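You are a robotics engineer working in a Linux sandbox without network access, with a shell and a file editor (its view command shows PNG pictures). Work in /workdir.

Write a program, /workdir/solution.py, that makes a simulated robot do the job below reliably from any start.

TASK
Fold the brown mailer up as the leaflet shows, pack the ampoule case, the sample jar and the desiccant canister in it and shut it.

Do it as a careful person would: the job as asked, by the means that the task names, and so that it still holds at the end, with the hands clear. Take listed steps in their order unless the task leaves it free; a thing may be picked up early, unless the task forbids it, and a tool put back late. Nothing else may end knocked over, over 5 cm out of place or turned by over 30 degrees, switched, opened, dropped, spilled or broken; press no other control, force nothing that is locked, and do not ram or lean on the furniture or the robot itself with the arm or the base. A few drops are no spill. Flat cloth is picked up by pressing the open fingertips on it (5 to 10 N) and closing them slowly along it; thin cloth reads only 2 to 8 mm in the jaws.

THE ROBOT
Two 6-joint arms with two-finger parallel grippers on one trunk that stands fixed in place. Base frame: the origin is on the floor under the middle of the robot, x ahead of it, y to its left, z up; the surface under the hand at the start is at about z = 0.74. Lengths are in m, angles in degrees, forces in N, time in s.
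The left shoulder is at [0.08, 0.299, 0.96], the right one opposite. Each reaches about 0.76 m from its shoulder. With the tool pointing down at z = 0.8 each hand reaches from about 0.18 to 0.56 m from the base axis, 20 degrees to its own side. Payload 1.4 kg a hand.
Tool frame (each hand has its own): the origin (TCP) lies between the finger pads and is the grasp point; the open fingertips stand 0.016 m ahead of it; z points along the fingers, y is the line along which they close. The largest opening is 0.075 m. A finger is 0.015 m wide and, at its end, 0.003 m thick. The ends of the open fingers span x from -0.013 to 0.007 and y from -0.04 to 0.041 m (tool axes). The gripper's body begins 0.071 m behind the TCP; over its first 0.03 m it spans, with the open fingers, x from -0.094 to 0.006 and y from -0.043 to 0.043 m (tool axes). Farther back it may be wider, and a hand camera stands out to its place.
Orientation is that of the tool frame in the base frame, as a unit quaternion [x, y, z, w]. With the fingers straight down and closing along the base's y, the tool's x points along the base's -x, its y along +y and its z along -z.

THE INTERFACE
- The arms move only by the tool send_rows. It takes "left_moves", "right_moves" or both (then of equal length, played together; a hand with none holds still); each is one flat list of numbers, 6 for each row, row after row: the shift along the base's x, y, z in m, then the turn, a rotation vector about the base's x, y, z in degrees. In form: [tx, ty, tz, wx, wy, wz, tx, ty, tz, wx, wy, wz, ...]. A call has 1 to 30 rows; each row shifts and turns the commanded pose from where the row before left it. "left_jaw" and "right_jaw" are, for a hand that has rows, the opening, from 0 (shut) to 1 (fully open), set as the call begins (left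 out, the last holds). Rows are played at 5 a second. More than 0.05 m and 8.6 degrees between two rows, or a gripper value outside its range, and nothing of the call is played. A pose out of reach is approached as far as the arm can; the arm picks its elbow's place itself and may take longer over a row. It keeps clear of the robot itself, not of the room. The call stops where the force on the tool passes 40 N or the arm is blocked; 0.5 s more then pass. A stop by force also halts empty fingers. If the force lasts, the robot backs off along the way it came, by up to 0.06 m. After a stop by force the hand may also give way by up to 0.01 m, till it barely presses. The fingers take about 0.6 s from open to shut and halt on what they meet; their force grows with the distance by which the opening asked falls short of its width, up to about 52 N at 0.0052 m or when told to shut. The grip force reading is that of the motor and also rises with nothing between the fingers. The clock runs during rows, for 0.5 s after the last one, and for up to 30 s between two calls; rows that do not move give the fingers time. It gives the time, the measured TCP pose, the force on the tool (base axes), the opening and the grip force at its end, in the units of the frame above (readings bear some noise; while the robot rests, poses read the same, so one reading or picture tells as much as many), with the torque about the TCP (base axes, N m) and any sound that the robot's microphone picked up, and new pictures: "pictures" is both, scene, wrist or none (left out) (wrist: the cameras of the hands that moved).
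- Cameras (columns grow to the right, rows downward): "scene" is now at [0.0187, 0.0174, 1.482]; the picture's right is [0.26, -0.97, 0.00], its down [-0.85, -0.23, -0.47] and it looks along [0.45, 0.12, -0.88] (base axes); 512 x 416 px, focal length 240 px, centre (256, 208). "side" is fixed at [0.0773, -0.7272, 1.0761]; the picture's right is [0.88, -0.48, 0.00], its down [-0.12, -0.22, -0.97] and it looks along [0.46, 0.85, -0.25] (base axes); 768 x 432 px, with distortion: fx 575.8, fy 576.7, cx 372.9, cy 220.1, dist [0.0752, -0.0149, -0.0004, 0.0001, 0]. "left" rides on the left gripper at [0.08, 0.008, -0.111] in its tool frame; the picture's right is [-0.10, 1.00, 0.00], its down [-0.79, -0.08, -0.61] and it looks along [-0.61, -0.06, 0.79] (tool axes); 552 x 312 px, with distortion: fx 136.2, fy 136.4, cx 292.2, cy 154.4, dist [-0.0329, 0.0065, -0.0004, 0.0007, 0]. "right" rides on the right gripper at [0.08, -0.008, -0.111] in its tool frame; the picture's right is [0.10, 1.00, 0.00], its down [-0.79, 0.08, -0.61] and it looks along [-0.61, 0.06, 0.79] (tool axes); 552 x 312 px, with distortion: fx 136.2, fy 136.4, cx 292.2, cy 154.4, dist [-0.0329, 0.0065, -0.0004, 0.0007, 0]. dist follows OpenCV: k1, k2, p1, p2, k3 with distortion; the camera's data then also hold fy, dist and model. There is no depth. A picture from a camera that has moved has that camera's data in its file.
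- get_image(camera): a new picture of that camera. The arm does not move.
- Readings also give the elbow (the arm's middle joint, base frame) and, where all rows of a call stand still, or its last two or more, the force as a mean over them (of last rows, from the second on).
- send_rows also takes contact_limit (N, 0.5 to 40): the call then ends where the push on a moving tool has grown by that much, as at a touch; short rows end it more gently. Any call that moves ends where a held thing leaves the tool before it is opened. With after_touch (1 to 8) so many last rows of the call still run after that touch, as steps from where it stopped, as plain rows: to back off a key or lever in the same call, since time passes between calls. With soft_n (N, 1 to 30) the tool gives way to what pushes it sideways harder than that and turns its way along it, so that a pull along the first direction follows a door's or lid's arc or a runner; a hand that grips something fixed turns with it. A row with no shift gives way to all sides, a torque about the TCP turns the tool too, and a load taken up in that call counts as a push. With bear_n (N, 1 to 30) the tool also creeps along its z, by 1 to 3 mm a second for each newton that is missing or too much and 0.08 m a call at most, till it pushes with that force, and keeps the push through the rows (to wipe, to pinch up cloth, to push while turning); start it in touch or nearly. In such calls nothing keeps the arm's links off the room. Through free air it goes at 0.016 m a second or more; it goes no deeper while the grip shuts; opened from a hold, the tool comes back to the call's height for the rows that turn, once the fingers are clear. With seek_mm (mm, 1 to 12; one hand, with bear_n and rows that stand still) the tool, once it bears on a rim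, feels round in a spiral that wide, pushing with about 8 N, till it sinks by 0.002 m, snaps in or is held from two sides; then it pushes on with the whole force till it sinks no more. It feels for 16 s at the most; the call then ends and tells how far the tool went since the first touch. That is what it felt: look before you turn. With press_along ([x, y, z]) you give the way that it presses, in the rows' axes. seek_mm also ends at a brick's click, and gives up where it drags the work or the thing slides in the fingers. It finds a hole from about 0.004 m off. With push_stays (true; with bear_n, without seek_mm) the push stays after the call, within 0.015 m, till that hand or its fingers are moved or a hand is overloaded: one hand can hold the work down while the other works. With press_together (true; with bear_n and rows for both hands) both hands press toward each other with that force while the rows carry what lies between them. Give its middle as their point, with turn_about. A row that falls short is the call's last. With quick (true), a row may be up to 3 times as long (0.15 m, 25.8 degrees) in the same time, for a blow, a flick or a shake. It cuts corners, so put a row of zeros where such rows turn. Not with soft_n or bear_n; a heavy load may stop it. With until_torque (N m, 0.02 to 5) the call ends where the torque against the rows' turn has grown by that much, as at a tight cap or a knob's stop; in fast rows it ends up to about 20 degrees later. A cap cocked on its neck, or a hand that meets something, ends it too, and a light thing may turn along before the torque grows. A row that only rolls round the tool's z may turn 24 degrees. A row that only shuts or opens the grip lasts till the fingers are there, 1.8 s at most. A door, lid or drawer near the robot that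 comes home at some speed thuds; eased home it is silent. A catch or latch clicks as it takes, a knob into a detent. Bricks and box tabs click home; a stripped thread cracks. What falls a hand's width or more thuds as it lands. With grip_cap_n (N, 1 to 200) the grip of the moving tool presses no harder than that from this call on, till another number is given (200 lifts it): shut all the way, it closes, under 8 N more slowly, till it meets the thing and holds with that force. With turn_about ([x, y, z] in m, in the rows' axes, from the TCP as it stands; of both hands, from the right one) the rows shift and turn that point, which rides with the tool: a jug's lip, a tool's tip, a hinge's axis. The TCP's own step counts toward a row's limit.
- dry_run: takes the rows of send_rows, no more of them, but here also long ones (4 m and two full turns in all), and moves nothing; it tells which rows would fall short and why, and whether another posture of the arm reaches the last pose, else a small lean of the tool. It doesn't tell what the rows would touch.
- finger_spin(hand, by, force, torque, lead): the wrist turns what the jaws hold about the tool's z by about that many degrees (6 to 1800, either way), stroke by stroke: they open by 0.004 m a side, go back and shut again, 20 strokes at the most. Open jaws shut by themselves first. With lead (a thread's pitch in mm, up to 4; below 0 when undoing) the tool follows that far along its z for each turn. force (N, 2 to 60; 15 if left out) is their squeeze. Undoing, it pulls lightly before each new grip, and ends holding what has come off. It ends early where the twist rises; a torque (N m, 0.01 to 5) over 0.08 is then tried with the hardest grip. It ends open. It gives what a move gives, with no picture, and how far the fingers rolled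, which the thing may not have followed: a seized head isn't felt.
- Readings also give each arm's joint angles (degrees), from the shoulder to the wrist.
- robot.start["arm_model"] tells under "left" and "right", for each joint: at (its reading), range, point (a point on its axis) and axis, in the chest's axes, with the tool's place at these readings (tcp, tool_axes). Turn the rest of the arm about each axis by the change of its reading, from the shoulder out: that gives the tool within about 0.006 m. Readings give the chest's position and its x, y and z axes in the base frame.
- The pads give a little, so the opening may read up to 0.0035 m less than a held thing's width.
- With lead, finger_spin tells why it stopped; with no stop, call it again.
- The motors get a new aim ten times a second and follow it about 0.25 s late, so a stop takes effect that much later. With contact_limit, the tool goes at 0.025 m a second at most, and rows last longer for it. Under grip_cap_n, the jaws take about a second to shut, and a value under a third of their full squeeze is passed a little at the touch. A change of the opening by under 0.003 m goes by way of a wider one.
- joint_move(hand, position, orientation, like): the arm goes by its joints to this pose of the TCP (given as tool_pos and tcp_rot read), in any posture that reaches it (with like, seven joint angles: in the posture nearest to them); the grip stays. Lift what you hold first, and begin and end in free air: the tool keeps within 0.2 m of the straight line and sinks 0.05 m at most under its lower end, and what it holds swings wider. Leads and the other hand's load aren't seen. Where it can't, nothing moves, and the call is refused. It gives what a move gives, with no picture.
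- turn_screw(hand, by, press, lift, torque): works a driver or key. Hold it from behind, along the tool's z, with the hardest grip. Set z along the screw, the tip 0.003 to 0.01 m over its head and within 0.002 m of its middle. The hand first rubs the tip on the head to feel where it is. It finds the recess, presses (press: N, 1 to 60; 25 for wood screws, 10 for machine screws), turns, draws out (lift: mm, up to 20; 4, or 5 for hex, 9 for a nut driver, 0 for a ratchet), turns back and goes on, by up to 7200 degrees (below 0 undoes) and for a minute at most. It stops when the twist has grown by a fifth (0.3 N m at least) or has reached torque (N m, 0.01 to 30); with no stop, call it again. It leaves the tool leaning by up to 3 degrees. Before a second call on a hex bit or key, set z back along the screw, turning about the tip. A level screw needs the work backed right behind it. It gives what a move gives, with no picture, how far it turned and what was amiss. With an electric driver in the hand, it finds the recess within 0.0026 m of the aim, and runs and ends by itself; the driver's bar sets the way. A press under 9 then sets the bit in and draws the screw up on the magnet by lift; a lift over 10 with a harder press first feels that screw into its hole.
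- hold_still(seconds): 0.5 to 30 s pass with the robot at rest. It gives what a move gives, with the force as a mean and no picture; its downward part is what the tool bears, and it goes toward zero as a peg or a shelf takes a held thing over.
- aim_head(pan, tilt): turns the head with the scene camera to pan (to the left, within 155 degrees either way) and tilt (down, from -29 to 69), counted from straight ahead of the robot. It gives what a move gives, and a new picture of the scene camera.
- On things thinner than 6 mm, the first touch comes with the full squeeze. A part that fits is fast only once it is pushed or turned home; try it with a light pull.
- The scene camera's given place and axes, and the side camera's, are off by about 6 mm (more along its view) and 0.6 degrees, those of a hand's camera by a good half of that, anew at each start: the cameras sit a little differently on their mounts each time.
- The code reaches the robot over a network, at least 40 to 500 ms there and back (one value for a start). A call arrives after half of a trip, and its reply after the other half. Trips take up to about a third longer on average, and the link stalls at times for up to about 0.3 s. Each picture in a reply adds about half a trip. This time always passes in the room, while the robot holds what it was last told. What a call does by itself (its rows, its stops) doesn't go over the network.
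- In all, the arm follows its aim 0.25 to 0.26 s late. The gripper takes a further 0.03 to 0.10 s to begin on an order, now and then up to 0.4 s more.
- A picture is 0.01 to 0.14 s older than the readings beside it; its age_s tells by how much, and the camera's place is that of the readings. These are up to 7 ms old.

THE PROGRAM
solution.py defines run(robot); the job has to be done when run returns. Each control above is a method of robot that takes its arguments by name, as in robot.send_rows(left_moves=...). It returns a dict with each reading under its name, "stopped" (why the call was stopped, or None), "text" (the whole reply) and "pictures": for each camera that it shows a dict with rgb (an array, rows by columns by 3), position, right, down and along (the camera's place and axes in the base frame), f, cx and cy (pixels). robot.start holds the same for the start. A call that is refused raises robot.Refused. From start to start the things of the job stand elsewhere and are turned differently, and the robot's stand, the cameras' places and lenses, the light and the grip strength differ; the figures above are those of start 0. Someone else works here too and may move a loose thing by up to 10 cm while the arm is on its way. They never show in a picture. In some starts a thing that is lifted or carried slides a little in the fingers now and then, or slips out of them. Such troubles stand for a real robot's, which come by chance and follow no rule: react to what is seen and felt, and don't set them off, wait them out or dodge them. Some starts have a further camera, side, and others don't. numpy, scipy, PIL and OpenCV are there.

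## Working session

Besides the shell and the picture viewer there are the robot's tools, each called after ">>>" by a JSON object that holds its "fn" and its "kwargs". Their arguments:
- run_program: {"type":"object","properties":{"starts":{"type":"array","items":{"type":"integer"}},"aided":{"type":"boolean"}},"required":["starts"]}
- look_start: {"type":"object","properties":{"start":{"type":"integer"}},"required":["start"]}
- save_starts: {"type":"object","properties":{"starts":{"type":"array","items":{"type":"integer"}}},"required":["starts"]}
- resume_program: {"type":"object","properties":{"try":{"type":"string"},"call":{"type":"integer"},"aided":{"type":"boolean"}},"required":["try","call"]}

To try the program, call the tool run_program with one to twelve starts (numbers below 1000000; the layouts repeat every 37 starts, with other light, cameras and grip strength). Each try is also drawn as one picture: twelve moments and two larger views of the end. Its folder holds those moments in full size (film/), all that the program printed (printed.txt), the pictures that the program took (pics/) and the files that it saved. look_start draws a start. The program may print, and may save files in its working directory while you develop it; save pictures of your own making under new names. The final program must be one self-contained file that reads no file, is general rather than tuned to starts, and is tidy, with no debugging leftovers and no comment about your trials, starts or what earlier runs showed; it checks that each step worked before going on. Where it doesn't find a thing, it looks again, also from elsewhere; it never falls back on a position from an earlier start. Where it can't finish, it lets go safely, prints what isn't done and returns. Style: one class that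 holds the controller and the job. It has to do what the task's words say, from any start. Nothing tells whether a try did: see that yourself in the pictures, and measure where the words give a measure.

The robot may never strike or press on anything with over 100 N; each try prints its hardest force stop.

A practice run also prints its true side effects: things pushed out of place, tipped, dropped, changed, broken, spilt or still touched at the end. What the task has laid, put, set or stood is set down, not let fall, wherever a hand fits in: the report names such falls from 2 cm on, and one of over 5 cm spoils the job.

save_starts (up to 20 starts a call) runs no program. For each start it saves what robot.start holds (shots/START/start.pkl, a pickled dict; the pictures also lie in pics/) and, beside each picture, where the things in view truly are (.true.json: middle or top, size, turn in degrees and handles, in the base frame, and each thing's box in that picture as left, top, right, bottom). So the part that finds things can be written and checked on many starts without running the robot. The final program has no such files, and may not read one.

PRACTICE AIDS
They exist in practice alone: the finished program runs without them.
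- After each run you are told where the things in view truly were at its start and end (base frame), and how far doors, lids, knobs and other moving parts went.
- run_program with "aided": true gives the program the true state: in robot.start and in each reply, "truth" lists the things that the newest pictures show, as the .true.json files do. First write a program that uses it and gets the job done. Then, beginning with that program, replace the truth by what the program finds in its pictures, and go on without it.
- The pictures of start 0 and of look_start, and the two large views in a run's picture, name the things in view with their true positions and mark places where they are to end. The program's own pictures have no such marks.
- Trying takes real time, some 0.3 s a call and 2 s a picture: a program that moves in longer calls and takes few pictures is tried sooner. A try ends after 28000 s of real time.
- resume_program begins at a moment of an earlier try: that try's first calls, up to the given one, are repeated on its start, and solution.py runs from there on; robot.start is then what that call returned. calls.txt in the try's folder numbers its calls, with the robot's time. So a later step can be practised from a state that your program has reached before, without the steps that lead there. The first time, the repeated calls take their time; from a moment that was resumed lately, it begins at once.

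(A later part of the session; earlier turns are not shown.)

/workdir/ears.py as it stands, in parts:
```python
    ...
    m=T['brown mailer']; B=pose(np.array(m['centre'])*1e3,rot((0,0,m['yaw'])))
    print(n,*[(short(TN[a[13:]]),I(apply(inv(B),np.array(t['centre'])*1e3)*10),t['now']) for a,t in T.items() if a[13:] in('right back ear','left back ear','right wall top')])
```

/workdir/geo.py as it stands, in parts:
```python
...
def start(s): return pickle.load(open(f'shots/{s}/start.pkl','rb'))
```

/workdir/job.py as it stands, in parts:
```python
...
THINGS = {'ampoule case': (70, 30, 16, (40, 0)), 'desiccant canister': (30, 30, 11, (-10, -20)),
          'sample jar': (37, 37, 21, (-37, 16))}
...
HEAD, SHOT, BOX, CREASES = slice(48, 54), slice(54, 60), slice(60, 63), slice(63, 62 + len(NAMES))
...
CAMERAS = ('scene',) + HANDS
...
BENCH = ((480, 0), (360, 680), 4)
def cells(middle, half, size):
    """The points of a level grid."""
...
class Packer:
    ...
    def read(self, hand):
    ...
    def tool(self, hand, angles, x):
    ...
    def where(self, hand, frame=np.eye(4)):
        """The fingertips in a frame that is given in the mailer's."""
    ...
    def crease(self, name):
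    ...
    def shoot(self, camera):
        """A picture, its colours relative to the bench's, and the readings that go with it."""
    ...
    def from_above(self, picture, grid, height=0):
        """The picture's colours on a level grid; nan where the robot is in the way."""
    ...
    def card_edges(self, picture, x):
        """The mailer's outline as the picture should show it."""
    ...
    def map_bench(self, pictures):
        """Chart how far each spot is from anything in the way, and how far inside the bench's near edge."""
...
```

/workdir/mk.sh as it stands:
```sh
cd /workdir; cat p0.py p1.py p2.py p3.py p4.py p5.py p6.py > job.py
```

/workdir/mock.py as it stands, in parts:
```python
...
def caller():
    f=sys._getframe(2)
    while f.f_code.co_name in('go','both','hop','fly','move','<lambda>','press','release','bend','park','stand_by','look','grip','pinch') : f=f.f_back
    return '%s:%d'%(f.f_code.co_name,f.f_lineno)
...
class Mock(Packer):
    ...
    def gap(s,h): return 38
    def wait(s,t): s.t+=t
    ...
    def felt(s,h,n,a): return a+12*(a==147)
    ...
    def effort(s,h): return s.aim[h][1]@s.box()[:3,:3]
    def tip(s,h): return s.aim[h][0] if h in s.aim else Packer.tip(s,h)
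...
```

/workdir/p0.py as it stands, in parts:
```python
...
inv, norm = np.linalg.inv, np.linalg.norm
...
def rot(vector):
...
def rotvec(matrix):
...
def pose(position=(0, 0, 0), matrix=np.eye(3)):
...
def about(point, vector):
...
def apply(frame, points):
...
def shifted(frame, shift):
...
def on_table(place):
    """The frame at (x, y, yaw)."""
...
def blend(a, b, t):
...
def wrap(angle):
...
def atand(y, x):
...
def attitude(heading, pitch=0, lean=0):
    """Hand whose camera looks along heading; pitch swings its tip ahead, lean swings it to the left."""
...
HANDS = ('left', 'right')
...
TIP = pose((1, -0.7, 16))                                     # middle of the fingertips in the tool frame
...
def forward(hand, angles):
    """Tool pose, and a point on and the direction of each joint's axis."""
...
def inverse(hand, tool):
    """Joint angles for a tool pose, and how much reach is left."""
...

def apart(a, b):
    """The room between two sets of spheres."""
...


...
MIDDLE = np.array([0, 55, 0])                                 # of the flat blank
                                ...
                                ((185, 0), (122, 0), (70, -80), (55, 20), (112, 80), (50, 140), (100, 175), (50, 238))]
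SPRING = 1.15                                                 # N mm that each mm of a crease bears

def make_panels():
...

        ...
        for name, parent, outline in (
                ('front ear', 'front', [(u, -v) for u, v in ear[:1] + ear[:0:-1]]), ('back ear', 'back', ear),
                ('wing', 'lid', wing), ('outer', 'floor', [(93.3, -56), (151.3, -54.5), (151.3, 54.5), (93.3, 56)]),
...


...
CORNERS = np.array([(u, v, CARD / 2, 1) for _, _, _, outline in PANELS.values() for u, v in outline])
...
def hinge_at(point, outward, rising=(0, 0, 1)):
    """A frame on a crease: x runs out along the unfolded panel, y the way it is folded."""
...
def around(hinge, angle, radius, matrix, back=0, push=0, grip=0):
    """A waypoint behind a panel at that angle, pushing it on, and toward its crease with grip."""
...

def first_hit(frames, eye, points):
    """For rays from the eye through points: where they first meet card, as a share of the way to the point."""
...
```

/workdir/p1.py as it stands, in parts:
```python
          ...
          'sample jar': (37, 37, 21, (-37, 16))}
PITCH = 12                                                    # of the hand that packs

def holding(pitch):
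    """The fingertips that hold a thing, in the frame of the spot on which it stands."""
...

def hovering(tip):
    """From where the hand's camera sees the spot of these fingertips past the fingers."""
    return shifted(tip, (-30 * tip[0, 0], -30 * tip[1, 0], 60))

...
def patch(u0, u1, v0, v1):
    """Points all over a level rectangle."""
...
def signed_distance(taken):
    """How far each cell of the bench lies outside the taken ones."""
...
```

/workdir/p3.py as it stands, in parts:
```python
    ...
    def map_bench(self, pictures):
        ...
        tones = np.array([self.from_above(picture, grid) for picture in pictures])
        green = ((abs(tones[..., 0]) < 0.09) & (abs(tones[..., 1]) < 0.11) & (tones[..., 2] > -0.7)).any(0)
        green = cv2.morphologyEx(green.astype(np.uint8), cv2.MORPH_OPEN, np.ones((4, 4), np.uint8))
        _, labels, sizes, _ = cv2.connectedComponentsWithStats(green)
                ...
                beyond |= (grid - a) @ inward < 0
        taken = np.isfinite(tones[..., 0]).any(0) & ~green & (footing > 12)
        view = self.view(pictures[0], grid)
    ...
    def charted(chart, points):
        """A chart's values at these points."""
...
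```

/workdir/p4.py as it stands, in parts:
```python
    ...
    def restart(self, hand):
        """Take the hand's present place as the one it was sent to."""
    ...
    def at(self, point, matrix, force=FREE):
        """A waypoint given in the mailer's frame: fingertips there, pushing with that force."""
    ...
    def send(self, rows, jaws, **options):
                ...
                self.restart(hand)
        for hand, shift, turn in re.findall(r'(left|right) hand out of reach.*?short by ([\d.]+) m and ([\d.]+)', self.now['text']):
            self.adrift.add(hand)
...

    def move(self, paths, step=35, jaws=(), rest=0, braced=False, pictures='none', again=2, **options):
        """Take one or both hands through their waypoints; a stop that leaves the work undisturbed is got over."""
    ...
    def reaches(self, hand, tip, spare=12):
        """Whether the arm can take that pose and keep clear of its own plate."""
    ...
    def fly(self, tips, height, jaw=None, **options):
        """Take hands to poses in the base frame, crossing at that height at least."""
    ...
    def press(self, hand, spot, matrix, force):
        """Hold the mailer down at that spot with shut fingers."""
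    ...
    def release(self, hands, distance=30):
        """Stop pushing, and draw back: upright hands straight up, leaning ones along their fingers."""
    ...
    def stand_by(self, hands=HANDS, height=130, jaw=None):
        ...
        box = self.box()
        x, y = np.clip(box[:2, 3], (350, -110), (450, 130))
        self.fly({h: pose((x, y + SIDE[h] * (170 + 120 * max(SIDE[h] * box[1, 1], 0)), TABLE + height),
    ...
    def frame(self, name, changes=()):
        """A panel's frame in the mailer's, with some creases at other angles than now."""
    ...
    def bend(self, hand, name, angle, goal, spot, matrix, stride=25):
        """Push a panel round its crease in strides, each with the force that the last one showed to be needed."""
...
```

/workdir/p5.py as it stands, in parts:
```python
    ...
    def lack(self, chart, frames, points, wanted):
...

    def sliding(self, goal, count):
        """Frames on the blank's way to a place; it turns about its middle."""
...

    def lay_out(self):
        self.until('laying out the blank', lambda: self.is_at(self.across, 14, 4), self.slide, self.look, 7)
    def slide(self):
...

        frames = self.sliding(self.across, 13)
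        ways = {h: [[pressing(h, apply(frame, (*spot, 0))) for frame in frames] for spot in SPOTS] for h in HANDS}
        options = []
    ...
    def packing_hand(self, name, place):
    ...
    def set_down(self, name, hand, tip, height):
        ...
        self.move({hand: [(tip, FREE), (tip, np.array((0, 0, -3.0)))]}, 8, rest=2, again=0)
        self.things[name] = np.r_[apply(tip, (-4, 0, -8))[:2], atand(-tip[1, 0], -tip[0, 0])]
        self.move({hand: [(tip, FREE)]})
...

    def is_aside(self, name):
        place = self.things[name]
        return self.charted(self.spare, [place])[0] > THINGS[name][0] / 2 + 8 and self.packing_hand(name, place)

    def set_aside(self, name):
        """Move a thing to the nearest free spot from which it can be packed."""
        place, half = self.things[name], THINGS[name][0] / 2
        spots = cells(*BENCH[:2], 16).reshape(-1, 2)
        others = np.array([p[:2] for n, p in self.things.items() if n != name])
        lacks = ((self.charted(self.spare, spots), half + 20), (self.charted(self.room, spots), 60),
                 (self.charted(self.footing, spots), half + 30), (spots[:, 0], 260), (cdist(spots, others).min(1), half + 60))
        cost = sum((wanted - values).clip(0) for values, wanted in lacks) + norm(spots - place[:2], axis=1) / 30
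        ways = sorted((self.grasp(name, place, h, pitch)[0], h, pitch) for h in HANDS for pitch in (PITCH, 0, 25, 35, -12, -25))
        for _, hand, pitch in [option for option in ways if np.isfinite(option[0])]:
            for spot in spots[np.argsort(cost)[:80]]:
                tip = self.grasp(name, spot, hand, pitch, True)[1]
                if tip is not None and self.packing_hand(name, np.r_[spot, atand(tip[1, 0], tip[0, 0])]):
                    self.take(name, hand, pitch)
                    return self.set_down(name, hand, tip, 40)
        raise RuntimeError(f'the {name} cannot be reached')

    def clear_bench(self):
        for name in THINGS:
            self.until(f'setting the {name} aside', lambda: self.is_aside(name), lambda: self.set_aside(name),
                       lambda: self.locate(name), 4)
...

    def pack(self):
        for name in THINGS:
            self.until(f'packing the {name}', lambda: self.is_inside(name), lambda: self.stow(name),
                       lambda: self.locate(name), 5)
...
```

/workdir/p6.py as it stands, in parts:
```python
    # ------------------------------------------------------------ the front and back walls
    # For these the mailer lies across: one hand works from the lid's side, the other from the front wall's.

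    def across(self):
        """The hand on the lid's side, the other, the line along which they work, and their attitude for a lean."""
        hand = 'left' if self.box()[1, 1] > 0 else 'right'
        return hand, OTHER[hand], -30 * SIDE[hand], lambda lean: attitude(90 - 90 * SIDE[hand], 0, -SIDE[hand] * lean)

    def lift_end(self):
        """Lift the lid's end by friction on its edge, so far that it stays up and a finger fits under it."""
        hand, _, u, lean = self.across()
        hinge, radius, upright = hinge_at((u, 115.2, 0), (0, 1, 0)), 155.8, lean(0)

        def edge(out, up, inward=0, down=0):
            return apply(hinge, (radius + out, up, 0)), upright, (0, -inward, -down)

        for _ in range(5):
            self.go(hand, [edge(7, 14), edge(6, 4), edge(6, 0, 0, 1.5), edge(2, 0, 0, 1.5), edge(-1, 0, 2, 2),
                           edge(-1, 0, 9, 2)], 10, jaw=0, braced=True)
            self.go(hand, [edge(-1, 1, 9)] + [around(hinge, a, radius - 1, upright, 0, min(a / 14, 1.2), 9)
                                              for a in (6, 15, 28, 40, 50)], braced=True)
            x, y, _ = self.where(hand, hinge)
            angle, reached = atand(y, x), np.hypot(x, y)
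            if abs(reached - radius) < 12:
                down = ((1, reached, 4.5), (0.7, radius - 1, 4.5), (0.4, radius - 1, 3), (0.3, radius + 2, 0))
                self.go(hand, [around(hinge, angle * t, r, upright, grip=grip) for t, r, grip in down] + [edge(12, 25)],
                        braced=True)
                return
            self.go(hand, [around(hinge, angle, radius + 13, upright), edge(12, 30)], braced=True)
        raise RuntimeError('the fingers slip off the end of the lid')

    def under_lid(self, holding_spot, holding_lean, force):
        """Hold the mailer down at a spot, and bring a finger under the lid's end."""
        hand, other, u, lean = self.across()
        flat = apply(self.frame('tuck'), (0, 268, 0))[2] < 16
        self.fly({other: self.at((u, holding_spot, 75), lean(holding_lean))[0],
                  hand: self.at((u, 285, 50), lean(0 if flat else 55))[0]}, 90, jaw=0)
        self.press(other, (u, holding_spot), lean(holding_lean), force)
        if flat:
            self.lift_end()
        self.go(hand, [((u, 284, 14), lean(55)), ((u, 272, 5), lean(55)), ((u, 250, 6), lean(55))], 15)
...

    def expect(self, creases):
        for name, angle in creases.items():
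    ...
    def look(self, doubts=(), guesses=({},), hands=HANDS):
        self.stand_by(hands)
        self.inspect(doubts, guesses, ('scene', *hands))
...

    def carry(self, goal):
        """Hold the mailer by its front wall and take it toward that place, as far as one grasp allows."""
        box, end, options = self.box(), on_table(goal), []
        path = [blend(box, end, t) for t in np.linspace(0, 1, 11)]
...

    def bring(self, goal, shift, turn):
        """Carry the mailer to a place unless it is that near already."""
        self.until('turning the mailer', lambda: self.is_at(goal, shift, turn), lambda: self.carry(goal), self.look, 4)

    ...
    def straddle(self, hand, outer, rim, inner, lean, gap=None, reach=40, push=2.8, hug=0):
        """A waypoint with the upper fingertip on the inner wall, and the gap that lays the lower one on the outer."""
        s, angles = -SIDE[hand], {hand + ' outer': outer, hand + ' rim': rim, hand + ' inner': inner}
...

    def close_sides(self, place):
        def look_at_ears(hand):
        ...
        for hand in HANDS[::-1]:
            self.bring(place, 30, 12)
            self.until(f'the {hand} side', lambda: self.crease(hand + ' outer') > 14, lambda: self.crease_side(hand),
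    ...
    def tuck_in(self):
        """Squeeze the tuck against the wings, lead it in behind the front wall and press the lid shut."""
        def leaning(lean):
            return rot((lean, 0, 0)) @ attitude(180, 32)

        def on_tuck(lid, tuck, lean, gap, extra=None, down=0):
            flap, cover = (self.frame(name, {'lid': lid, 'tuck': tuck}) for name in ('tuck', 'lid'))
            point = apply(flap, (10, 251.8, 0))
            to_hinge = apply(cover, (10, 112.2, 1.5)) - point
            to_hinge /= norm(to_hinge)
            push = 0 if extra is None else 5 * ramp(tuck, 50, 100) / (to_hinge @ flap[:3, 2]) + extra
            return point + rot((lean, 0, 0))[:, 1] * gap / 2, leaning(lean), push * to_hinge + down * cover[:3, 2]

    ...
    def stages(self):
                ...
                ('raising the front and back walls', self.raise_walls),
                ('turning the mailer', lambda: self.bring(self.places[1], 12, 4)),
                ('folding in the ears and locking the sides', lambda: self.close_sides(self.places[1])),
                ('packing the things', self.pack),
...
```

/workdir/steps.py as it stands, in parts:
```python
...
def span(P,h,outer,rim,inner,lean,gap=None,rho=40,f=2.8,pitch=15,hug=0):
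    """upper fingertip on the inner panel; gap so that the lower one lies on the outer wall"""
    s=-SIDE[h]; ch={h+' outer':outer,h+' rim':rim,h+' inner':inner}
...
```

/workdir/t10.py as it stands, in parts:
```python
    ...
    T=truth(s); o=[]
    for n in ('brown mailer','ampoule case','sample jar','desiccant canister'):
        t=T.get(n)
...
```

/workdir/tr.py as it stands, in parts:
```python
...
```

```bash
cd /workdir; python - <<'E'
s=open('p6.py').read()
a=s.index("    # ------------------------------------------------------------ the front and back walls"); b=s.index("    def expect(")
new='''    # ------------------------------------------------------------ the front and back walls
    # For these the mailer lies across: the right hand works from the lid's side, the left from the front wall's.

    def lift_end(self):
        """Lift the lid's end by friction on its edge, so far that it stays up and a finger fits under it."""
        hinge, radius, upright = hinge_at((LINE, 115.2, 0), (0, 1, 0)), 155.8, leaning(0)

        def edge(out, up, inward=0, down=0):
            return apply(hinge, (radius + out, up, 0)), upright, (0, -inward, -down)

        for _ in range(5):
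            self.go('right', [edge(7, 14), edge(6, 4), edge(6, 0, 0, 1.5), edge(2, 0, 0, 1.5), edge(-1, 0, 2, 2),
                              edge(-1, 0, 9, 2)], 10, jaw=0, braced=True)
            self.go('right', [edge(-1, 1, 9)] + [around(hinge, a, radius - 1, upright, 0, min(a / 14, 1.2), 9)
                                                 for a in (6, 15, 28, 40, 50)], braced=True)
            x, y, _ = self.where('right', hinge)
            angle, reached = atand(y, x), np.hypot(x, y)
            if abs(reached - radius) < 12:
                down = ((1, reached, 4.5), (0.7, radius - 1, 4.5), (0.4, radius - 1, 3), (0.3, radius + 2, 0))
                self.go('right', [around(hinge, angle * t, r, upright, grip=grip) for t, r, grip in down] + [edge(12, 25)],
                        braced=True)
                return
            self.go('right', [around(hinge, angle, radius + 13, upright), edge(12, 30)], braced=True)
        raise RuntimeError('the fingers slip off the end of the lid')

    def under_lid(self, holding_spot, holding_lean, force):
        """Hold the mailer down at a spot, and bring a finger under the lid's end."""
        flat = apply(self.frame('tuck'), (0, 268, 0))[2] < 16
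        self.fly({'left': self.at(*on_line(holding_spot, 75, holding_lean))[0],
                  'right': self.at(*on_line(285, 50, 0 if flat else 55))[0]}, 90, jaw=0)
        self.press('left', (LINE, holding_spot), leaning(holding_lean), force)
        if flat:
            self.lift_end()
        self.go('right', [on_line(v, z, 55) for v, z in ((284, 14), (272, 5), (250, 6))], 15)

    def crease_front(self):
        """Break the front crease by swinging all else up about it."""
        self.under_lid(-72, -25, 20)
        hinge = hinge_at((LINE, -54, 1.5), (0, 1, 0))
        up = ((6, 301), (15, 294), (25, 284), (35, 277), (45, 273), (55, 270), (66, 268), (75, 268))
        down = ((55, 272), (40, 280), (26, 292), (16, 305), (10, 340))
        self.go('right', [around(hinge, a, r, leaning(55), 4, 0.7) for a, r in up])
        self.go('right', [around(hinge, a, r, leaning(55), 4) for a, r in down], 45)
        self.release(['left'])
        self.expect({'front': 16, 'lid': 14})

    def overfold(self, hand, wall, angle, v, matrix):
        """Fold a wall in until its ears give way, so that it springs back no farther than upright."""
        self.bend(hand, wall, angle, 130, (LINE, v), matrix)
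        spot = (LINE, v + 2 * np.sign(v))
        self.go(hand, [self.behind(wall, 140, spot, matrix, 10)], 15, braced=True)
        for force in (22, 24, 26, 28) if wall == 'front' else (26, 27, 28, 29):
            self.go(hand, [self.behind(wall, 147, spot, matrix, force)], 15, braced=True)
            self.wait(8)
            if self.felt(hand, wall, 147) > 158:
                break
        self.wait(5)
        spot = (LINE, 100 * np.sign(v))
        self.go(hand, [self.behind(wall, a, spot, matrix, max(a - 85, 0) / 12) for a in (130, 110, 90, 72)], braced=True)
        self.expect({wall: 92, f'left {wall} ear': -44, f'right {wall} ear': -44})

    def fold_front(self):
        self.fly({'right': self.at(*on_line(50, 70, 45))[0], 'left': self.at(*on_line(-130, 40, -52))[0]}, 90, jaw=0)
        self.press('right', (LINE, 16), leaning(45), 18)
        self.go('left', [on_line(-122, 14, -52), on_line(-112, 6, -52),
                         around(hinge_at((LINE, -54, 1.5), (0, -1, 0)), 18, 46, leaning(-52), 4)], 15)
        self.overfold('left', 'front', 15, -103, leaning(-52))
        self.go('left', [on_line(-85, 80, -52)])
        self.release(['right'])

    def fold_back(self):
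        if self.crease('back') < 28:
            self.under_lid(-22, -3, 15)
            hinge = hinge_at((LINE, 54, 1.5), (0, 1, 0))
            self.go('right', [around(hinge, a, 198, leaning(55), 4, 1) for a in (8, 20, 35, 50, 65, 80, 92)], 40)
            self.go('right', [around(hinge, a, 198, leaning(55), 4) for a in (75, 55, 35)] + [on_line(228, 60, 55)])
        else:
            self.fly({'left': self.at(*on_line(-22, 75, -3))[0], 'right': self.at(*on_line(285, 50, 55))[0]}, 90, jaw=0)
            self.press('left', (LINE, -22), leaning(-3), 15)
        self.go('right', [on_line(v, z, 55) for v, z in ((200, 25), (150, 14), (110, 14), (98, 18))])
        self.overfold('right', 'back', 25, 106, leaning(55))
        self.go('right', [on_line(v, z, 55) for v, z in ((110, 25), (250, 30), (290, 60))])
        self.release(['left'], 80)
        self.expect({'lid': -46})

'''
s=s[:a]+new+s[b:]
s=s.replace("def close_sides(self, place):","def close_sides(self):").replace("self.bring(place, 30, 12)","self.straighten(20, 8)")
a=s.index("    def carry(self, goal):"); 
s=s.replace("""    def carry(self, goal):
        \"\"\"Hold the mailer by its front wall and take it toward that place, as far as one grasp allows.\"\"\"
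        box, end, options = self.box(), on_table(goal), []""","""    def carry(self):
        \"\"\"Hold the mailer by its front wall and take it toward where it lies straight, as far as one grasp allows.\"\"\"
        box, end, options = self.box(), on_table(self.straight), []""")
s=s.replace("""    def bring(self, goal, shift, turn):
        \"\"\"Carry the mailer to a place unless it is that near already.\"\"\"
        self.until('turning the mailer', lambda: self.is_at(goal, shift, turn), lambda: self.carry(goal), self.look, 4)""","""    def straighten(self, shift=12, turn=4):
        \"\"\"Carry the mailer to where it lies straight, unless it is that near already.\"\"\"
        self.until('turning the mailer', lambda: self.is_at(self.straight, shift, turn), self.carry, self.look, 4)""")
s=s.replace("lambda: self.bring(self.places[1], 12, 4)","self.straighten").replace("lambda: self.close_sides(self.places[1])","self.close_sides")
s=s.replace("""        def leaning(lean):
            return rot((lean, 0, 0)) @ attitude(180, 32)
""","""        def rolled(lean):
            return rot((lean, 0, 0)) @ attitude(180, 32)
""").replace("gap / 2, leaning(lean), push","gap / 2, rolled(lean), push")
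open('p6.py','w').write(s)
s=open('p0.py').read()
s=s.replace('''def first_hit(''','''def leaning(lean):
    """A hand beside the mailer that lies across; its fingers lean toward the front wall."""
    return attitude(180, 0, lean)


def on_line(v, z, lean):
    return (LINE, v, z), leaning(lean)


def first_hit(''').replace("SPRING = 1.15 ","LINE = 30                                                     # the u at which the front and back walls are worked\nSPRING = 1.15 ")
open('p0.py','w').write(s)
s=open('p4.py').read()
s=s.replace("""        x, y = np.clip(box[:2, 3], (350, -110), (450, 130))""","""        x, y = np.clip(box[:2, 3], (350, -40), (450, 130))""")
open('p4.py','w').write(s)
E
cp dev.py old/dev_core.py; cp solution.py old/solution_stub.py
cat > dev.py <<'E'
import os,sys,pickle,time,traceback,re,numpy as np,cv2
from job import *
import job
np.set_printoptions(precision=1,suppress=True,linewidth=220)
TN={'front wall':'front','back wall':'back','lid':'lid','tuck flap':'tuck'}
for h in HANDS: TN.update({h+' front ear':h+' front ear',h+' back ear':h+' back ear',h+' lid wing':h+' wing',h+' outer wall':h+' outer',h+' wall top':h+' rim',h+' inner wall':h+' inner'})
I=lambda v:','.join('%d'%round(a) for a in v)
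def short(n): w=n.split(); return n if len(w)==1 else w[0][0].upper()+(''.join(a[0] for a in w[1:]) if len(w)>2 else w[1][:3])
def truth_of(T):
    A={};B=None;C={}
    for t in T:
        if t['name']=='brown mailer': B=np.array([t['centre'][0]*1e3,t['centre'][1]*1e3,t['yaw'],t['tilt']])
        elif t['name'] in THINGS: C[t['name']]=np.r_[np.array(t['centre'])*1e3-(0,0,740),t['yaw'],t['tilt']]
        elif 'now' in t and t['name'][13:] in TN: A[TN[t['name'][13:]]]=t['now']
    for t in T:
        w=t['name'].split()[-2:]
        if w[-1]=='ear' and w[0] not in A and B is not None:
            a=np.array(t['axis'])*np.sign(t['axis'][2]); A[w[0]]=atand(a[2],(a@rot((0,0,B[2])))[1]*(1 if w[0]=='back' else -1))
    return B,A,C
def overlay(P,pic,k=2,x=None):
    im=cv2.resize(np.ascontiguousarray(pic['rgb'][...,::-1]),None,fx=k,fy=k,interpolation=cv2.INTER_CUBIC)
    for p in P.card_edges(pic,P.x if x is None else x)[0]: cv2.circle(im,tuple(np.round((p+0.5)*k-0.5).astype(int).tolist()),1,(255,0,255),-1)
    return im
SKIP=('go','both','hop','fly','move','<lambda>','press','release','bend','park','stand_by','look','grip','pinch','send','wait','<listcomp>','<genexpr>','shoot')
def caller():
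    f=sys._getframe(2); via=''
    while f.f_code.co_name in SKIP:
        if f.f_code.co_name in('press','release','bend','park','stand_by','fly','pinch'): via=f.f_code.co_name
        f=f.f_back
    return f.f_code.co_name+('/'+via if via else '')
class Tap:
    def __init__(s,r,n=0): s.r=r; s.start=r.start; s.log=[]; s.n=n; s.Refused=getattr(r,'Refused',Exception); s.truth=r.start.get('truth',[])
    def __getattr__(s,name):
        def f(**k):
            r=getattr(s.r,name)(**k); s.n+=name!='dry_run'; s.log.append((s.n,name,k,{a:b for a,b in r.items() if a!='pictures'}))
            if r.get('truth'): s.truth=r['truth']
            return r
        return f
class Stop(Exception): pass
class Dev(Packer):
    only=None; stop=None
    def __init__(s,robot,state=None):
        if state: s.robot=Tap(robot); s.now=robot.start
        else: super().__init__(Tap(robot)); s.true={}; s.shown={}
        s.f=open('out.txt','w'); s.data=[]; s.cpu=time.process_time()
        if state:
            d=pickle.load(open(state,'rb')); s.robot.n=d.pop('n'); last=d.pop('last'); s.__dict__.update(d); s.shown={}
            for h in HANDS:
                new=s.read(h); s.now=last; old=s.read(h); s.now=robot.start
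                if norm((new-old)[:3,3])>2:
                    dq=inverse(h,new)[0]-inverse(h,old)[0]; s.sent[h]=forward(h,inverse(h,s.sent[h])[0]+dq)[0]; s.angles[h]=s.angles[h]+dq; s.aim[h]=(s.tip(h),s.aim[h][1]); s.say('RESYNC',h,I((new-old)[:3,3]))
        job.print=s.shout
    def shout(s,*a): s.say('!!',*a); print(*a)
    def state(s): return dict({k:v for k,v in s.__dict__.items() if k not in('robot','now','f','data','cpu')},n=s.robot.n,last={k:v for k,v in s.now.items() if k!='pictures'})
    def save(s): pickle.dump(s.state(),open('st%d.pkl'%s.robot.n,'wb'))
    def say(s,*a): print(*a,file=s.f,flush=True)
    def tr(s):
        B,A,C=truth_of(s.robot.truth); s.true.update(A)
        A={short(k):'%.0f'%(round(v)+0) for k,v in sorted(A.items())}
        if B is not None: A['M']='%d,%d,%d/%d'%tuple(B)
        for k,v in C.items(): A[k.split()[1][:3]]='%d,%d,%d,%d/%d'%tuple(v)
        out=' '.join(k+'='+v for k,v in A.items() if s.shown.get(k,'0')!=v); s.shown.update(A); return out
    def send(s,rows,jaws,**o):
        why=super().send(rows,jaws,**o)
        if why: s.say(s.robot.n,'STOP',caller(),why[:170])
        for l in s.now['text'].split('\n'):
            if any(w in l for w in('heard','short by','meet')): s.say(s.robot.n,'  ',l[:150])
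        return why
    def move(s,paths,*a,**o):
        w=caller(); B=inv(s.box())
        try: super().move(paths,*a,**o)
        finally:
            free=w.split('/')[-1] in('park','stand_by','fly','release'); t=s.tr()
            e={h:(B@s.tip(h)-B@paths[h][-1][0])[:3,3] for h in paths}
            if not free or t or max(map(norm,e.values()))>8:
                s.say(s.robot.n,w,*['%s %s e%s F%s%s'%(h[0].upper(),I((B@s.tip(h))[:3,3]),I(e[h]),I(s.effort(h)),' g%.0f'%s.gap(h) if s.gap(h)>.5 else '') for h in paths],t)
    def grip(s,hands,gap,*a,**o):
        w=caller()
        try: super().grip(hands,gap,*a,**o)
        finally: s.say(s.robot.n,w,'grip',*['%.1f'%s.gap(h) for h in hands],s.tr())
    def keep(s,kind,pics,**k):
        B,A,C=truth_of(s.robot.truth); s.true.update(A)
        s.data.append(dict(kind=kind,n=s.robot.n,pics=[{a:b for a,b in p.items() if a not in('tone','brown','light')} for p in pics],x=s.x.copy(),cov=s.cov.copy(),mount=s.mount,B=B,true=dict(s.true),fresh=set(A),C=C,things=dict(s.things),now={a:b for a,b in s.now.items() if a!='pictures'},**k))
    def inspect(s,doubts=(),guesses=({},),cameras=CAMERAS,spread=4):
        s.keep('inspect',[s.shoot(c) for c in cameras],doubts=dict(doubts),guesses=guesses,spread=spread); s.fits=[]; t=time.process_time()
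        try: super().inspect(doubts,guesses,cameras,spread)
        finally:
            B,A,C=truth_of(s.robot.truth)
            s.say(s.robot.n,'SEE',I(s.x[BOX]),'' if B is None else 'err '+I(np.r_[s.x[BOX][:2]-B[:2],wrap(s.x[BOX][2]-B[2])]),*['%s=%.0f%s'%(short(k),s.crease(k),'(%.0f)'%A[k] if k in A else '') for k in dict(doubts)],*s.fits,'%.1fs'%(time.process_time()-t),s.tr()); s.fits=None
    def fit_card(s,p):
        s.last_fit=(0,0,0)
        if s.__dict__.get('fits') is None: s.keep('fit',[p])
        ok=super().fit_card(p); t=p['name'][0]+':%d/%d/%d'%s.last_fit+'!'*(not ok)
        if s.__dict__.get('fits') is None: s.say(s.robot.n,'fit',t,I(s.x[BOX]))
        else: s.fits.append(t)
        return ok
    def search(s,*a,**k): super().search(*a,**k); s.say(s.robot.n,'SEARCH',I(s.x[BOX]))
    def spot(s,*a): r=super().spot(*a); s.scores.append('%s%.2f'%(a[0]['name'][0],r[0])); return r
    def find(s,name,pictures,near=None):
        s.keep('find',pictures,name=name,near=near); s.scores=[]; ok=super().find(name,pictures,near); C=truth_of(s.robot.truth)[2]
        s.say(s.robot.n,'find',name.split()[1],*s.scores,*([I(s.things[name])] if ok else ['NOT']),*(['err',I(np.r_[s.things[name][:2]-C[name][:2],(s.things[name][2]-C[name][3]+90)%180-90 if 'case' in name else []])] if ok and name in C else [])); return ok
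    def choose_places(s): super().choose_places(); s.say('PLACES',s.across,s.straight)
    def until(s,what,done,step,check,tries=3):
        def go():
            s.save(); s.say('--',what,'call',s.robot.n,'t=%.0f cpu=%.0f'%(s.now['time'],time.process_time()-s.cpu))
            if s.stop and s.stop in what: raise Stop
            step()
        super().until(what,done,go,check,tries)
    def stages(s):
        def wrapped(i,f):
            def g(): s.save(); s.say('== stage',i,'call',s.robot.n,'t=%.0f'%s.now['time']); f()
            return g
        return [(n,wrapped(i,f)) for i,(n,f) in enumerate(super().stages()) if s.only is None or i in s.only]
    def done(s):
        s.save(); s.say('END call',s.robot.n,'t=%.0f cpu=%.0f'%(s.now['time'],time.process_time()-s.cpu),s.tr()); s.f.close()
        pickle.dump(s.robot.log,open('log.pkl','wb')); pickle.dump(s.data,open('data.pkl','wb'))
def revive(d,cls=Packer):
    """a Packer in the state of a kept record, and its pictures"""
    P=cls.__new__(cls); P.x=d['x'].copy(); P.cov=d['cov'].copy(); P.mount=d['mount']; P.things=dict(d['things']); P.now=dict(d['now'],pictures={p['name']:p for p in d['pics']})
    P.tip=lambda h:P.tool(h,inverse(h,P.read(h))[0],P.x)@TIP
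    return P,[P.shoot(p['name']) for p in d['pics']]
E
cat > solution.py <<'E'
import os,sys; os.environ['OMP_NUM_THREADS']=os.environ['OPENBLAS_NUM_THREADS']='1'; sys.path.insert(0,'/workdir')
import traceback
import dev,exp
def run(robot):
    P=exp.Exp(robot,exp.STATE)
    try: P.work()
    except dev.Stop: pass
    except Exception: P.say(traceback.format_exc()[-900:])
    P.done()
E
cat > exp.py <<'E'
from dev import *
STATE=None
class Exp(Dev):
    only=(0,1,2)
E
sh mk.sh; python -c "import job"
cat > t11.py <<'E'
# offline planning check on the survey pictures of run 061
import sys,time,mock
from mock import *
from dev import I
from tr import truth
out=[]
for st in (12,23,6,21,16,13,32,2):
    L=pickle.load(open(f'runs/061_start{st}/log.pkl','rb')); P=Mock(st); P.verbose=False
    now=dict(L[2][2]); now['pictures']=dict(now['pictures'])
    for n,k,r in L[3:5]: now['pictures'].update(r['pictures'])
    P.now=now; [P.restart(h) for h in HANDS]; P.aim={}; [P.restart(h) for h in HANDS]; P.gap=lambda h:75
    t=time.process_time(); pics=[P.shoot(c) for c in CAMERAS]; P.search(pics[0]); Packer.inspect(P,cameras=['scene'],spread=14)
    T=truth(st)
    for n in THINGS:
        if not P.find(n,pics[:1]) or norm(P.things[n][:2]-np.array(T[n]['centre'][:2])*1e3)>30: print('miss',n); P.things[n]=np.r_[np.array(T[n]['centre'][:2])*1e3,T[n]['yaw']]
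    P.map_bench(pics); P.choose_places(); t1=time.process_time()-t
    im=np.nan_to_num(P.from_above(pics[0],cells(*BENCH))); im=np.exp(im[...,2:]+np.dstack([-im[...,1],0*im[...,0],im[...,0]]))*130; im=im.clip(0,255).astype(np.uint8)
    for ch,c in((P.room,(0,0,255)),(P.footing,(255,0,0)),(P.spare,(0,255,255))): im[abs(ch)<4.5]=c
    im=cv2.resize(im,None,fx=1.5,fy=1.5); px=lambda p:tuple(((np.array(p[:2])-cells(*BENCH)[0,0])/4*1.5)[::-1].astype(int).tolist())
    P.take=lambda name,hand,pitch:print('   take',name,hand,pitch,end=' ')
    def sd(name,hand,tip,height):
        new=np.r_[apply(tip,(-4,0,-8))[:2],atand(-tip[1,0],-tip[0,0])]; cv2.arrowedLine(im,px(P.things[name]),px(new),(255,0,255),1); print(I(P.things[name]),'->',I(new)); P.things[name]=new
    P.set_down=sd; P.locate=lambda n:None
    print(st,I(P.x[BOX]),P.across,P.straight,'%.1fs'%t1); t=time.process_time()
    try:
        P.clear_bench(); t2=time.process_time()-t; t=time.process_time(); aa=P.assume_at; P.assume_at=lambda b:(aa(b),print('   slide',I(P.x[BOX]),[I((inv(P.box())@P.aim[h][0])[:2,3]) for h in HANDS])); P.skip=3; P.lay_out()
    except RuntimeError as e: print('   FAIL',e)
    print('   %.1f %.1f'%(t2,time.process_time()-t),{k:(round(v[0]),v[1]) for k,v in P.worst.items() if v[0]<12})
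    out.append(im[::-1,::-1])
cv2.imwrite('v/a.png',np.vstack([np.hstack(out[i:i+2]) for i in range(0,8,2)]))
E
OMP_NUM_THREADS=1 python t11.py
```

```text
miss ampoule case
12 527,-24,142 [444 -20 172] [446 -35 -90] 4.1s
   take ampoule case right 12 301,-314,127 -> 272,-320,-65
Setback with setting the desiccant canister aside: the desiccant canister cannot be reached
Setback with setting the desiccant canister aside: the desiccant canister cannot be reached
Setback with setting the desiccant canister aside: the desiccant canister cannot be reached
Setback with setting the desiccant canister aside: the desiccant canister cannot be reached
   FAIL could not manage setting the desiccant canister asideTraceback (most recent call last):
  File "/workdir/t11.py", line 28, in <module>
    print('   %.1f %.1f'%(t2,time.process_time()-t),{k:(round(v[0]),v[1]) for k,v in P.worst.items() if v[0]<12})
                          ^^
NameError: name 't2' is not defined. Did you mean: 't'?
```

```bash
cd /workdir; cat > t12.py <<'E'
from mock import *
P=Mock(12)
for p in (-25,-12,0,12,25,35,45,50):
    ok=lambda r,f:P.reaches('left',f(on_table((60+r,300,0))@holding(p)))
    a=[r for r in range(100,800,5) if ok(r,lambda t:t)]; b=[r for r in range(100,800,5) if ok(r,hovering)]
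    print(p,a[0],a[-1],b[0],b[-1])
E
python t12.py
```

```text
-25 110 370 100 315
-12 115 430 100 390
0 205 480 100 440
12 250 530 100 490
25 270 585 110 550
35 285 630 250 595
45 290 665 270 640
50 285 685 270 660
```

```bash
cd /workdir; cat > ed.py <<'E'
def sub(f,a,b,n=1):
    s=open(f).read(); assert s.count(a)>=1,(f,a); assert n==0 or s.count(a)==1,('many',f,a); open(f,'w').write(s.replace(a,b))
def between(f,a,b,new):
    s=open(f).read(); i=s.index(a); j=s.index(b,i) if b else len(s); open(f,'w').write(s[:i]+new+s[j:])
E
python - <<'E'
from ed import *
sub('p1.py',"return shifted(tip, (-30 * tip[0, 0], -30 * tip[1, 0], 60))","return tip @ pose((-24, 0, -64))")
between('p5.py',"        ways = sorted((self.grasp(name, place, h, pitch)","    def clear_bench",'''        ways = sorted((self.grasp(name, place, h, pitch)[0], h, pitch) for h in HANDS for pitch in PITCHES)
        for _, hand, pitch in [option for option in ways if np.isfinite(option[0])]:
            options = [(cost[i], *self.grasp(name, spots[i], hand, pitch, True)) for i in np.argsort(cost)[:60]]
            for _, _, tip in sorted(options, key=lambda option: option[0] + option[1]):
                if tip is not None and self.packing_hand(name, standing(tip)):
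                    self.take(name, hand, pitch)
                    return self.set_down(name, hand, tip, 40)
        raise RuntimeError(f'the {name} cannot be reached')

''')
sub('p5.py',"np.r_[apply(tip, (-4, 0, -8))[:2], atand(-tip[1, 0], -tip[0, 0])]","standing(tip)")
sub('p5.py',"(spots[:, 0], 260), (cdist(spots, others).min(1), half + 60))","(spots[:, 0], 260), (cdist(spots, others).min(1), half + 60),\n                 (-np.hypot(spots[:, 0] - 60, abs(spots[:, 1]) - 300), -490))")
sub('p1.py',"def hovering(","""def standing(tip):
    \"\"\"The place of the thing that these fingertips hold.\"\"\"
    return np.r_[apply(tip, (-4, 0, -8))[:2], atand(-tip[1, 0], -tip[0, 0])]


def hovering(""")
sub('p1.py',"PITCH = 12                                                    # of the hand that packs","PITCH, PITCHES = 12, (12, 0, 25, 35, 43, 49, -12, -25)        # of the hand that packs, and of one that sets aside")
sub('t11.py',"    try:\n","    t2=0\n    try:\n")
E
sh mk.sh; OMP_NUM_THREADS=1 python t11.py
```

```text
miss ampoule case
12 527,-24,142 [444 -20 172] [446 -35 -90] 4.1s
   take ampoule case right 12 301,-314,127 -> 272,-304,-61
Setback with setting the desiccant canister aside: the desiccant canister cannot be reached
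Setback with setting the desiccant canister aside: the desiccant canister cannot be reached
Setback with setting the desiccant canister aside: the desiccant canister cannot be reached
Setback with setting the desiccant canister aside: the desiccant canister cannot be reached
   FAIL could not manage setting the desiccant canister aside
   0.0 9.3 {}
23 425,6,-143 [444 -20 172] [446 -35 -90] 4.3s
   take ampoule case right 12 405,-288,36 -> 272,-304,-61
Setback with setting the desiccant canister aside: the desiccant canister cannot be reached
Setback with setting the desiccant canister aside: the desiccant canister cannot be reached
Setback with setting the desiccant canister aside: the desiccant canister cannot be reached
Setback with setting the desiccant canister aside: the desiccant canister cannot be reached
   FAIL could not manage setting the desiccant canister aside
   0.0 5.8 {}
6 251,36,-111 [396  80 180] [422  55 -90] 3.5s
   take ampoule case right -12 231,-240,144 -> 288,-352,47
   take desiccant canister left 12 321,300,0 -> 320,336,8
   take sample jar left -12 192,219,0 -> 256,288,-4
   slide 396,80,180 ['-122,0', '100,175']
   8.6 2.7 {}
21 444,-70,-1 [408  80 180] [422  55 -90] 4.4s
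   take ampoule case right 12 421,-273,-20 -> 528,-304,0
   take desiccant canister left 12 297,224,40 -> 336,336,7
   take sample jar left 12 435,250,32 -> 432,352,8
   slide 370,23,-105 ['-112,80', '70,-80']
   slide 408,80,180 ['-70,-80', '100,175']
   9.7 5.0 {}
miss sample jar
16 567,206,32 [420 100 180] [422  55 -90] 4.4s
   take ampoule case right 12 376,-140,-58 -> 384,-352,-69
   take desiccant canister left 35 647,390,32 -> 496,512,26
   slide 560,181,69 ['0,245', '-185,0']
Setback with laying out the blank: the blank is out of reach
Setback with laying out the blank: the blank is out of reach
Setback with laying out the blank: the blank is out of reach
Setback with laying out the blank: the blank is out of reach
Setback with laying out the blank: the blank is out of reach
Setback with laying out the blank: the blank is out of reach
   FAIL could not manage laying out the blank
   5.8 13.7 {'rreach': (7, 'let_go:910'), 'rlim': (3, 'let_go:910')}
miss ampoule case
13 375,-77,37 [408  80 180] [422  55 -90] 4.3s
   take ampoule case right 12 382,-330,64 -> 368,-368,-12
   take desiccant canister left 12 358,290,43 -> 352,336,7
   take sample jar left 12 442,254,7 -> 448,352,8
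   slide 414,74,168 ['185,0', '-112,80']
   slide 408,80,180 ['0,-80', '0,245']
   9.4 4.5 {}
miss ampoule case
miss desiccant canister
miss sample jar
32 416,25,-72 [408 100 180] [422  55 -90] 3.8s
   slide 408,100,180 ['-70,-80', '112,80']
   0.3 2.3 {}
2 392,21,-162 [408  80 180] [422  55 -90] 4.0s
   take ampoule case right -12 260,-294,2 -> 320,-368,-15
   take desiccant canister left 12 316,301,42 -> 320,336,8
   take sample jar left 12 355,208,41 -> 400,352,9
   slide 408,80,180 ['0,-80', '0,245']
   9.7 3.0 {}
```

View /workdir/v/a.png

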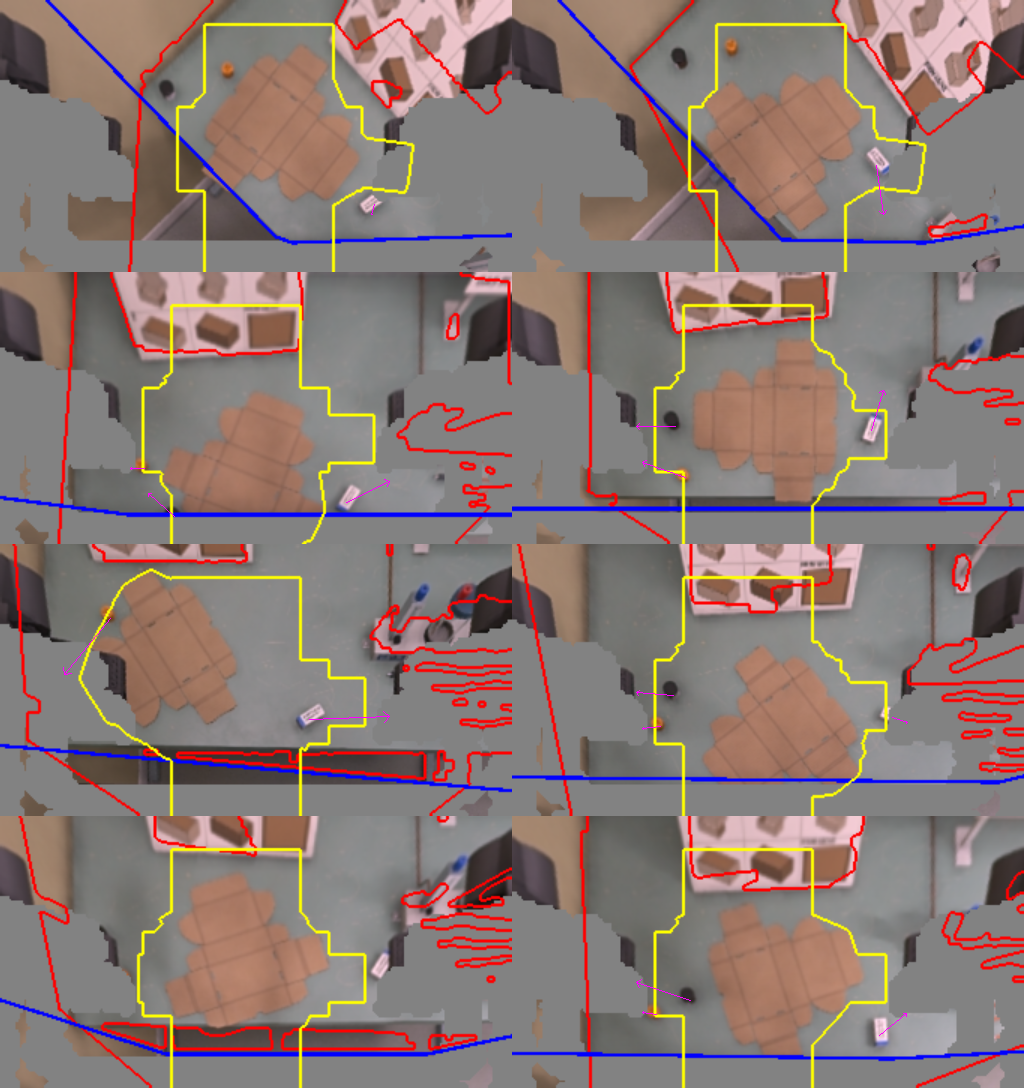

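```bash
cd /workdir; python - <<'E'
from ed import *
between('p5.py',"    def sliding(","    def lay_out(",'''    def sliding(self, goal):
        """Frames on the blank's way to a place: it is shifted first, and then turned about its middle."""
        start, end = self.box() @ pose(MIDDLE), on_table(goal) @ pose(MIDDLE)
        shift = (end - start)[:3, 3]
        between = shifted(start, shift)
        frames = [blend(start, between, t) for t in np.linspace(0, 1, int(norm(shift) / 40) + 2)]
        frames += [blend(between, end, t) for t in np.linspace(0, 1, int(norm(rotvec(end @ inv(start))) / 12) + 2)[1:]]
        return [frame @ pose(-MIDDLE) for frame in frames]

    def choose_places(self):
        """Choose where the mailer is to lie across for its walls, and where straight for all the rest."""
        outline = CORNERS[:, :3]

        def across(place):
            frames, turn = [on_table(place)], wrap(self.x[BOX][2] - place[2])
            turning = [frames[0] @ about(MIDDLE, (0, 0, angle)) for angle in np.linspace(0, turn, 9)]
            return (3 * self.lack(self.room, turning, outline, 8) + self.lack(self.room, frames, patch(-80, 90, -300, 450), 0)
                    + 3 * self.lack(self.footing, frames, patch(-60, 60, -125, 290), 25)
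                    + abs(place - (410, 90, 180)) @ (0.3, 0.1, 2))

        def straight(place):
            frames = [on_table(place)]
            return (3 * self.lack(self.room, frames, patch(-220, 220, -60, 170), 10)
                    + self.lack(self.room, frames, patch(-340, 340, -60, 130), 0)
                    + 3 * self.lack(self.footing, frames, patch(-150, 150, -70, 60), 20)
                    + abs(place - (422, 55, -90)) @ (0.5, 0.2, 0))

        self.across = min(np.array(list(itertools.product(range(360, 446, 12), range(-20, 181, 20), (172, 180, 188)))), key=across)
        self.straight = min(np.array([(x, y, -90) for x in range(410, 451, 6) for y in range(-35, 111, 15) if x + y / 2 > 420]),
                            key=straight)
        turning = [blend(on_table(self.across), on_table(self.straight), t) for t in np.linspace(0, 1, 9)]
        self.keep_free((self.sliding(self.across), outline), (turning, patch(-218, 218, -55, 55)),
                       (turning[:1], patch(-65, 60, -210, 390)), (turning[-1:], patch(-245, 245, -110, 110)),
                       (turning[-1:], patch(-170, 170, -200, 180)))

    def keep_free(self, *areas):
        """Chart how far each spot is from the areas that the work needs; each is some frames and points in them."""
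        used, corner = np.zeros(self.room.shape, np.uint8), np.subtract(*BENCH[:2])
        for frames, points in areas:
            for frame in frames:
                spots = (apply(frame, points)[:, :2] - corner) / BENCH[2]
                cv2.fillConvexPoly(used, cv2.convexHull(np.round(spots[:, ::-1]).astype(np.int32)), 1)
        self.spare = signed_distance(used)

''')
sub('p5.py',"frames = self.sliding(self.across, 13)\n        ways","frames = self.sliding(self.across)\n        ways")
between('p5.py',"    def is_aside(","    def clear_bench",'''    def is_aside(self, name):
        """Whether a thing is out of the way of the work, and in easy reach."""
        place = self.things[name]
        return self.charted(self.spare, [place])[0] > THINGS[name][0] / 2 + 6 and stretch(place) < 570

    def set_aside(self, name):
        """Move a thing to the nearest free spot, if possible one from which it can be packed."""
        place, half = self.things[name], THINGS[name][0] / 2
        spots = cells(*BENCH[:2], 16).reshape(-1, 2)
        others = np.array([p[:2] for n, p in self.things.items() if n != name])
        lacks = ((self.charted(self.spare, spots), half + 18, 1.5), (self.charted(self.room, spots), 60, 1),
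                 (self.charted(self.footing, spots), half + 25, 2), (cdist(spots, others).min(1), half + 60, 1),
                 (spots[:, 0], 290, 0.3), (-stretch(spots), -490, 0.3), (-stretch(spots), -550, 2))
        cost = sum(weight * (wanted - values).clip(0) for values, wanted, weight in lacks) + norm(spots - place[:2], axis=1) / 30
        ways = sorted((self.grasp(name, place, h, pitch)[0], h, pitch) for h in HANDS for pitch in PITCHES)
        for _, hand, pitch in [option for option in ways if np.isfinite(option[0])]:
            options = [(cost[i], *self.grasp(name, spots[i], hand, pitch, True)) for i in np.argsort(cost)[:25]]
            tip = min(options, key=lambda option: option[0] + option[1])[2]
            if tip is not None:
                self.take(name, hand, pitch)
                return self.set_down(name, hand, tip, 40)
        raise RuntimeError(f'the {name} cannot be reached')

''')
sub('p5.py',"    def pack(self):\n","    def pack(self):\n        self.keep_free(([self.box()], patch(-170, 170, -200, 180)))\n")
sub('p0.py',"def apart(a, b):","""def stretch(places):
    \"\"\"How far places lie from the nearer shoulder's upright axis.\"\"\"
    return np.hypot(places[..., 0] - 60, abs(places[..., 1]) - 300)


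def apart(a, b):""")
sub('p3.py',"""        green = ((abs(tones[..., 0]) < 0.09) & (abs(tones[..., 1]) < 0.11) & (tones[..., 2] > -0.7)).any(0)
""","""        seen, green = np.isfinite(tones[..., 0]), (abs(tones[..., 0]) < 0.09) & (abs(tones[..., 1]) < 0.11) & (tones[..., 2] > -0.7)
        green = np.where(seen[0], green[0], green.any(0))
""")
sub('p3.py',"taken = np.isfinite(tones[..., 0]).any(0) &","taken = seen.any(0) &")
E
sh mk.sh; OMP_NUM_THREADS=1 python t11.py
```

```text
miss ampoule case
12 527,-24,142 [444 -20 172] [446 -35 -90] 2.1s
   take ampoule case right 12 301,-314,127 -> 288,-304,-61
Setback with setting the desiccant canister aside: the desiccant canister cannot be reached
Setback with setting the desiccant canister aside: the desiccant canister cannot be reached
Setback with setting the desiccant canister aside: the desiccant canister cannot be reached
Setback with setting the desiccant canister aside: the desiccant canister cannot be reached
   FAIL could not manage setting the desiccant canister aside
   0.0 3.1 {}
23 425,6,-143 [444 -20 172] [446 -35 -90] 3.1s
   take ampoule case right 12 405,-288,36 -> 288,-304,-61
   take desiccant canister left 49 706,96,7 -> 593,240,-6
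Setback with setting the sample jar aside: the sample jar cannot be reached
Setback with setting the sample jar aside: the sample jar cannot be reached
Setback with setting the sample jar aside: the sample jar cannot be reached
Setback with setting the sample jar aside: the sample jar cannot be reached
   FAIL could not manage setting the sample jar aside
   0.0 4.6 {}
6 251,36,-111 [396 100 180] [422  70 -90] 3.3s
   take desiccant canister left 12 321,300,0 -> 320,352,11
   slide 396,100,180 ['-122,0', '100,175']
   1.6 2.0 {}
21 444,-70,-1 [408 120 180] [422  70 -90] 2.5s
   take ampoule case right 12 421,-273,-20 -> 528,-272,3
   take desiccant canister left 12 297,224,40 -> 320,368,-15
   take sample jar left 12 435,250,32 -> 560,336,4
   slide 356,82,-108 ['-100,175', '55,20']
   slide 408,120,180 ['-70,-80', '100,175']
   2.9 3.1 {}
miss sample jar
16 567,206,32 [432 140 180] [422  55 -90] 3.0s
   take ampoule case right 25 376,-140,-58 -> 416,-304,-61
   take desiccant canister left 35 647,390,32 -> 512,496,23
   slide 486,95,101 ['100,175', '-185,0']
   slide 432,140,-180 ['122,0', '-50,238']
   3.0 5.3 {'rlim': (3, 'slide:1122')}
miss ampoule case
13 375,-77,37 [408 100 180] [422  70 -90] 3.6s
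   take desiccant canister left 12 358,290,43 -> 352,352,10
   take sample jar left 12 442,254,7 -> 448,480,25
   slide 455,73,121 ['122,0', '-185,0']
   slide 408,100,180 ['70,-80', '-100,175']
   4.4 4.9 {}
miss ampoule case
miss desiccant canister
miss sample jar
32 416,25,-72 [420 100 180] [422  55 -90] 3.5s
   slide 420,100,180 ['-122,0', '112,80']
   0.2 2.5 {'arms': (7, 'until:950'), 'cmd': (5, 'until:950')}
2 392,21,-162 [408 100 180] [422  70 -90] 3.8s
   take desiccant canister left 12 316,301,42 -> 320,352,11
   take sample jar left 12 355,208,41 -> 272,288,-63
   slide 408,100,180 ['0,-80', '50,238']
   4.1 1.4 {}
```

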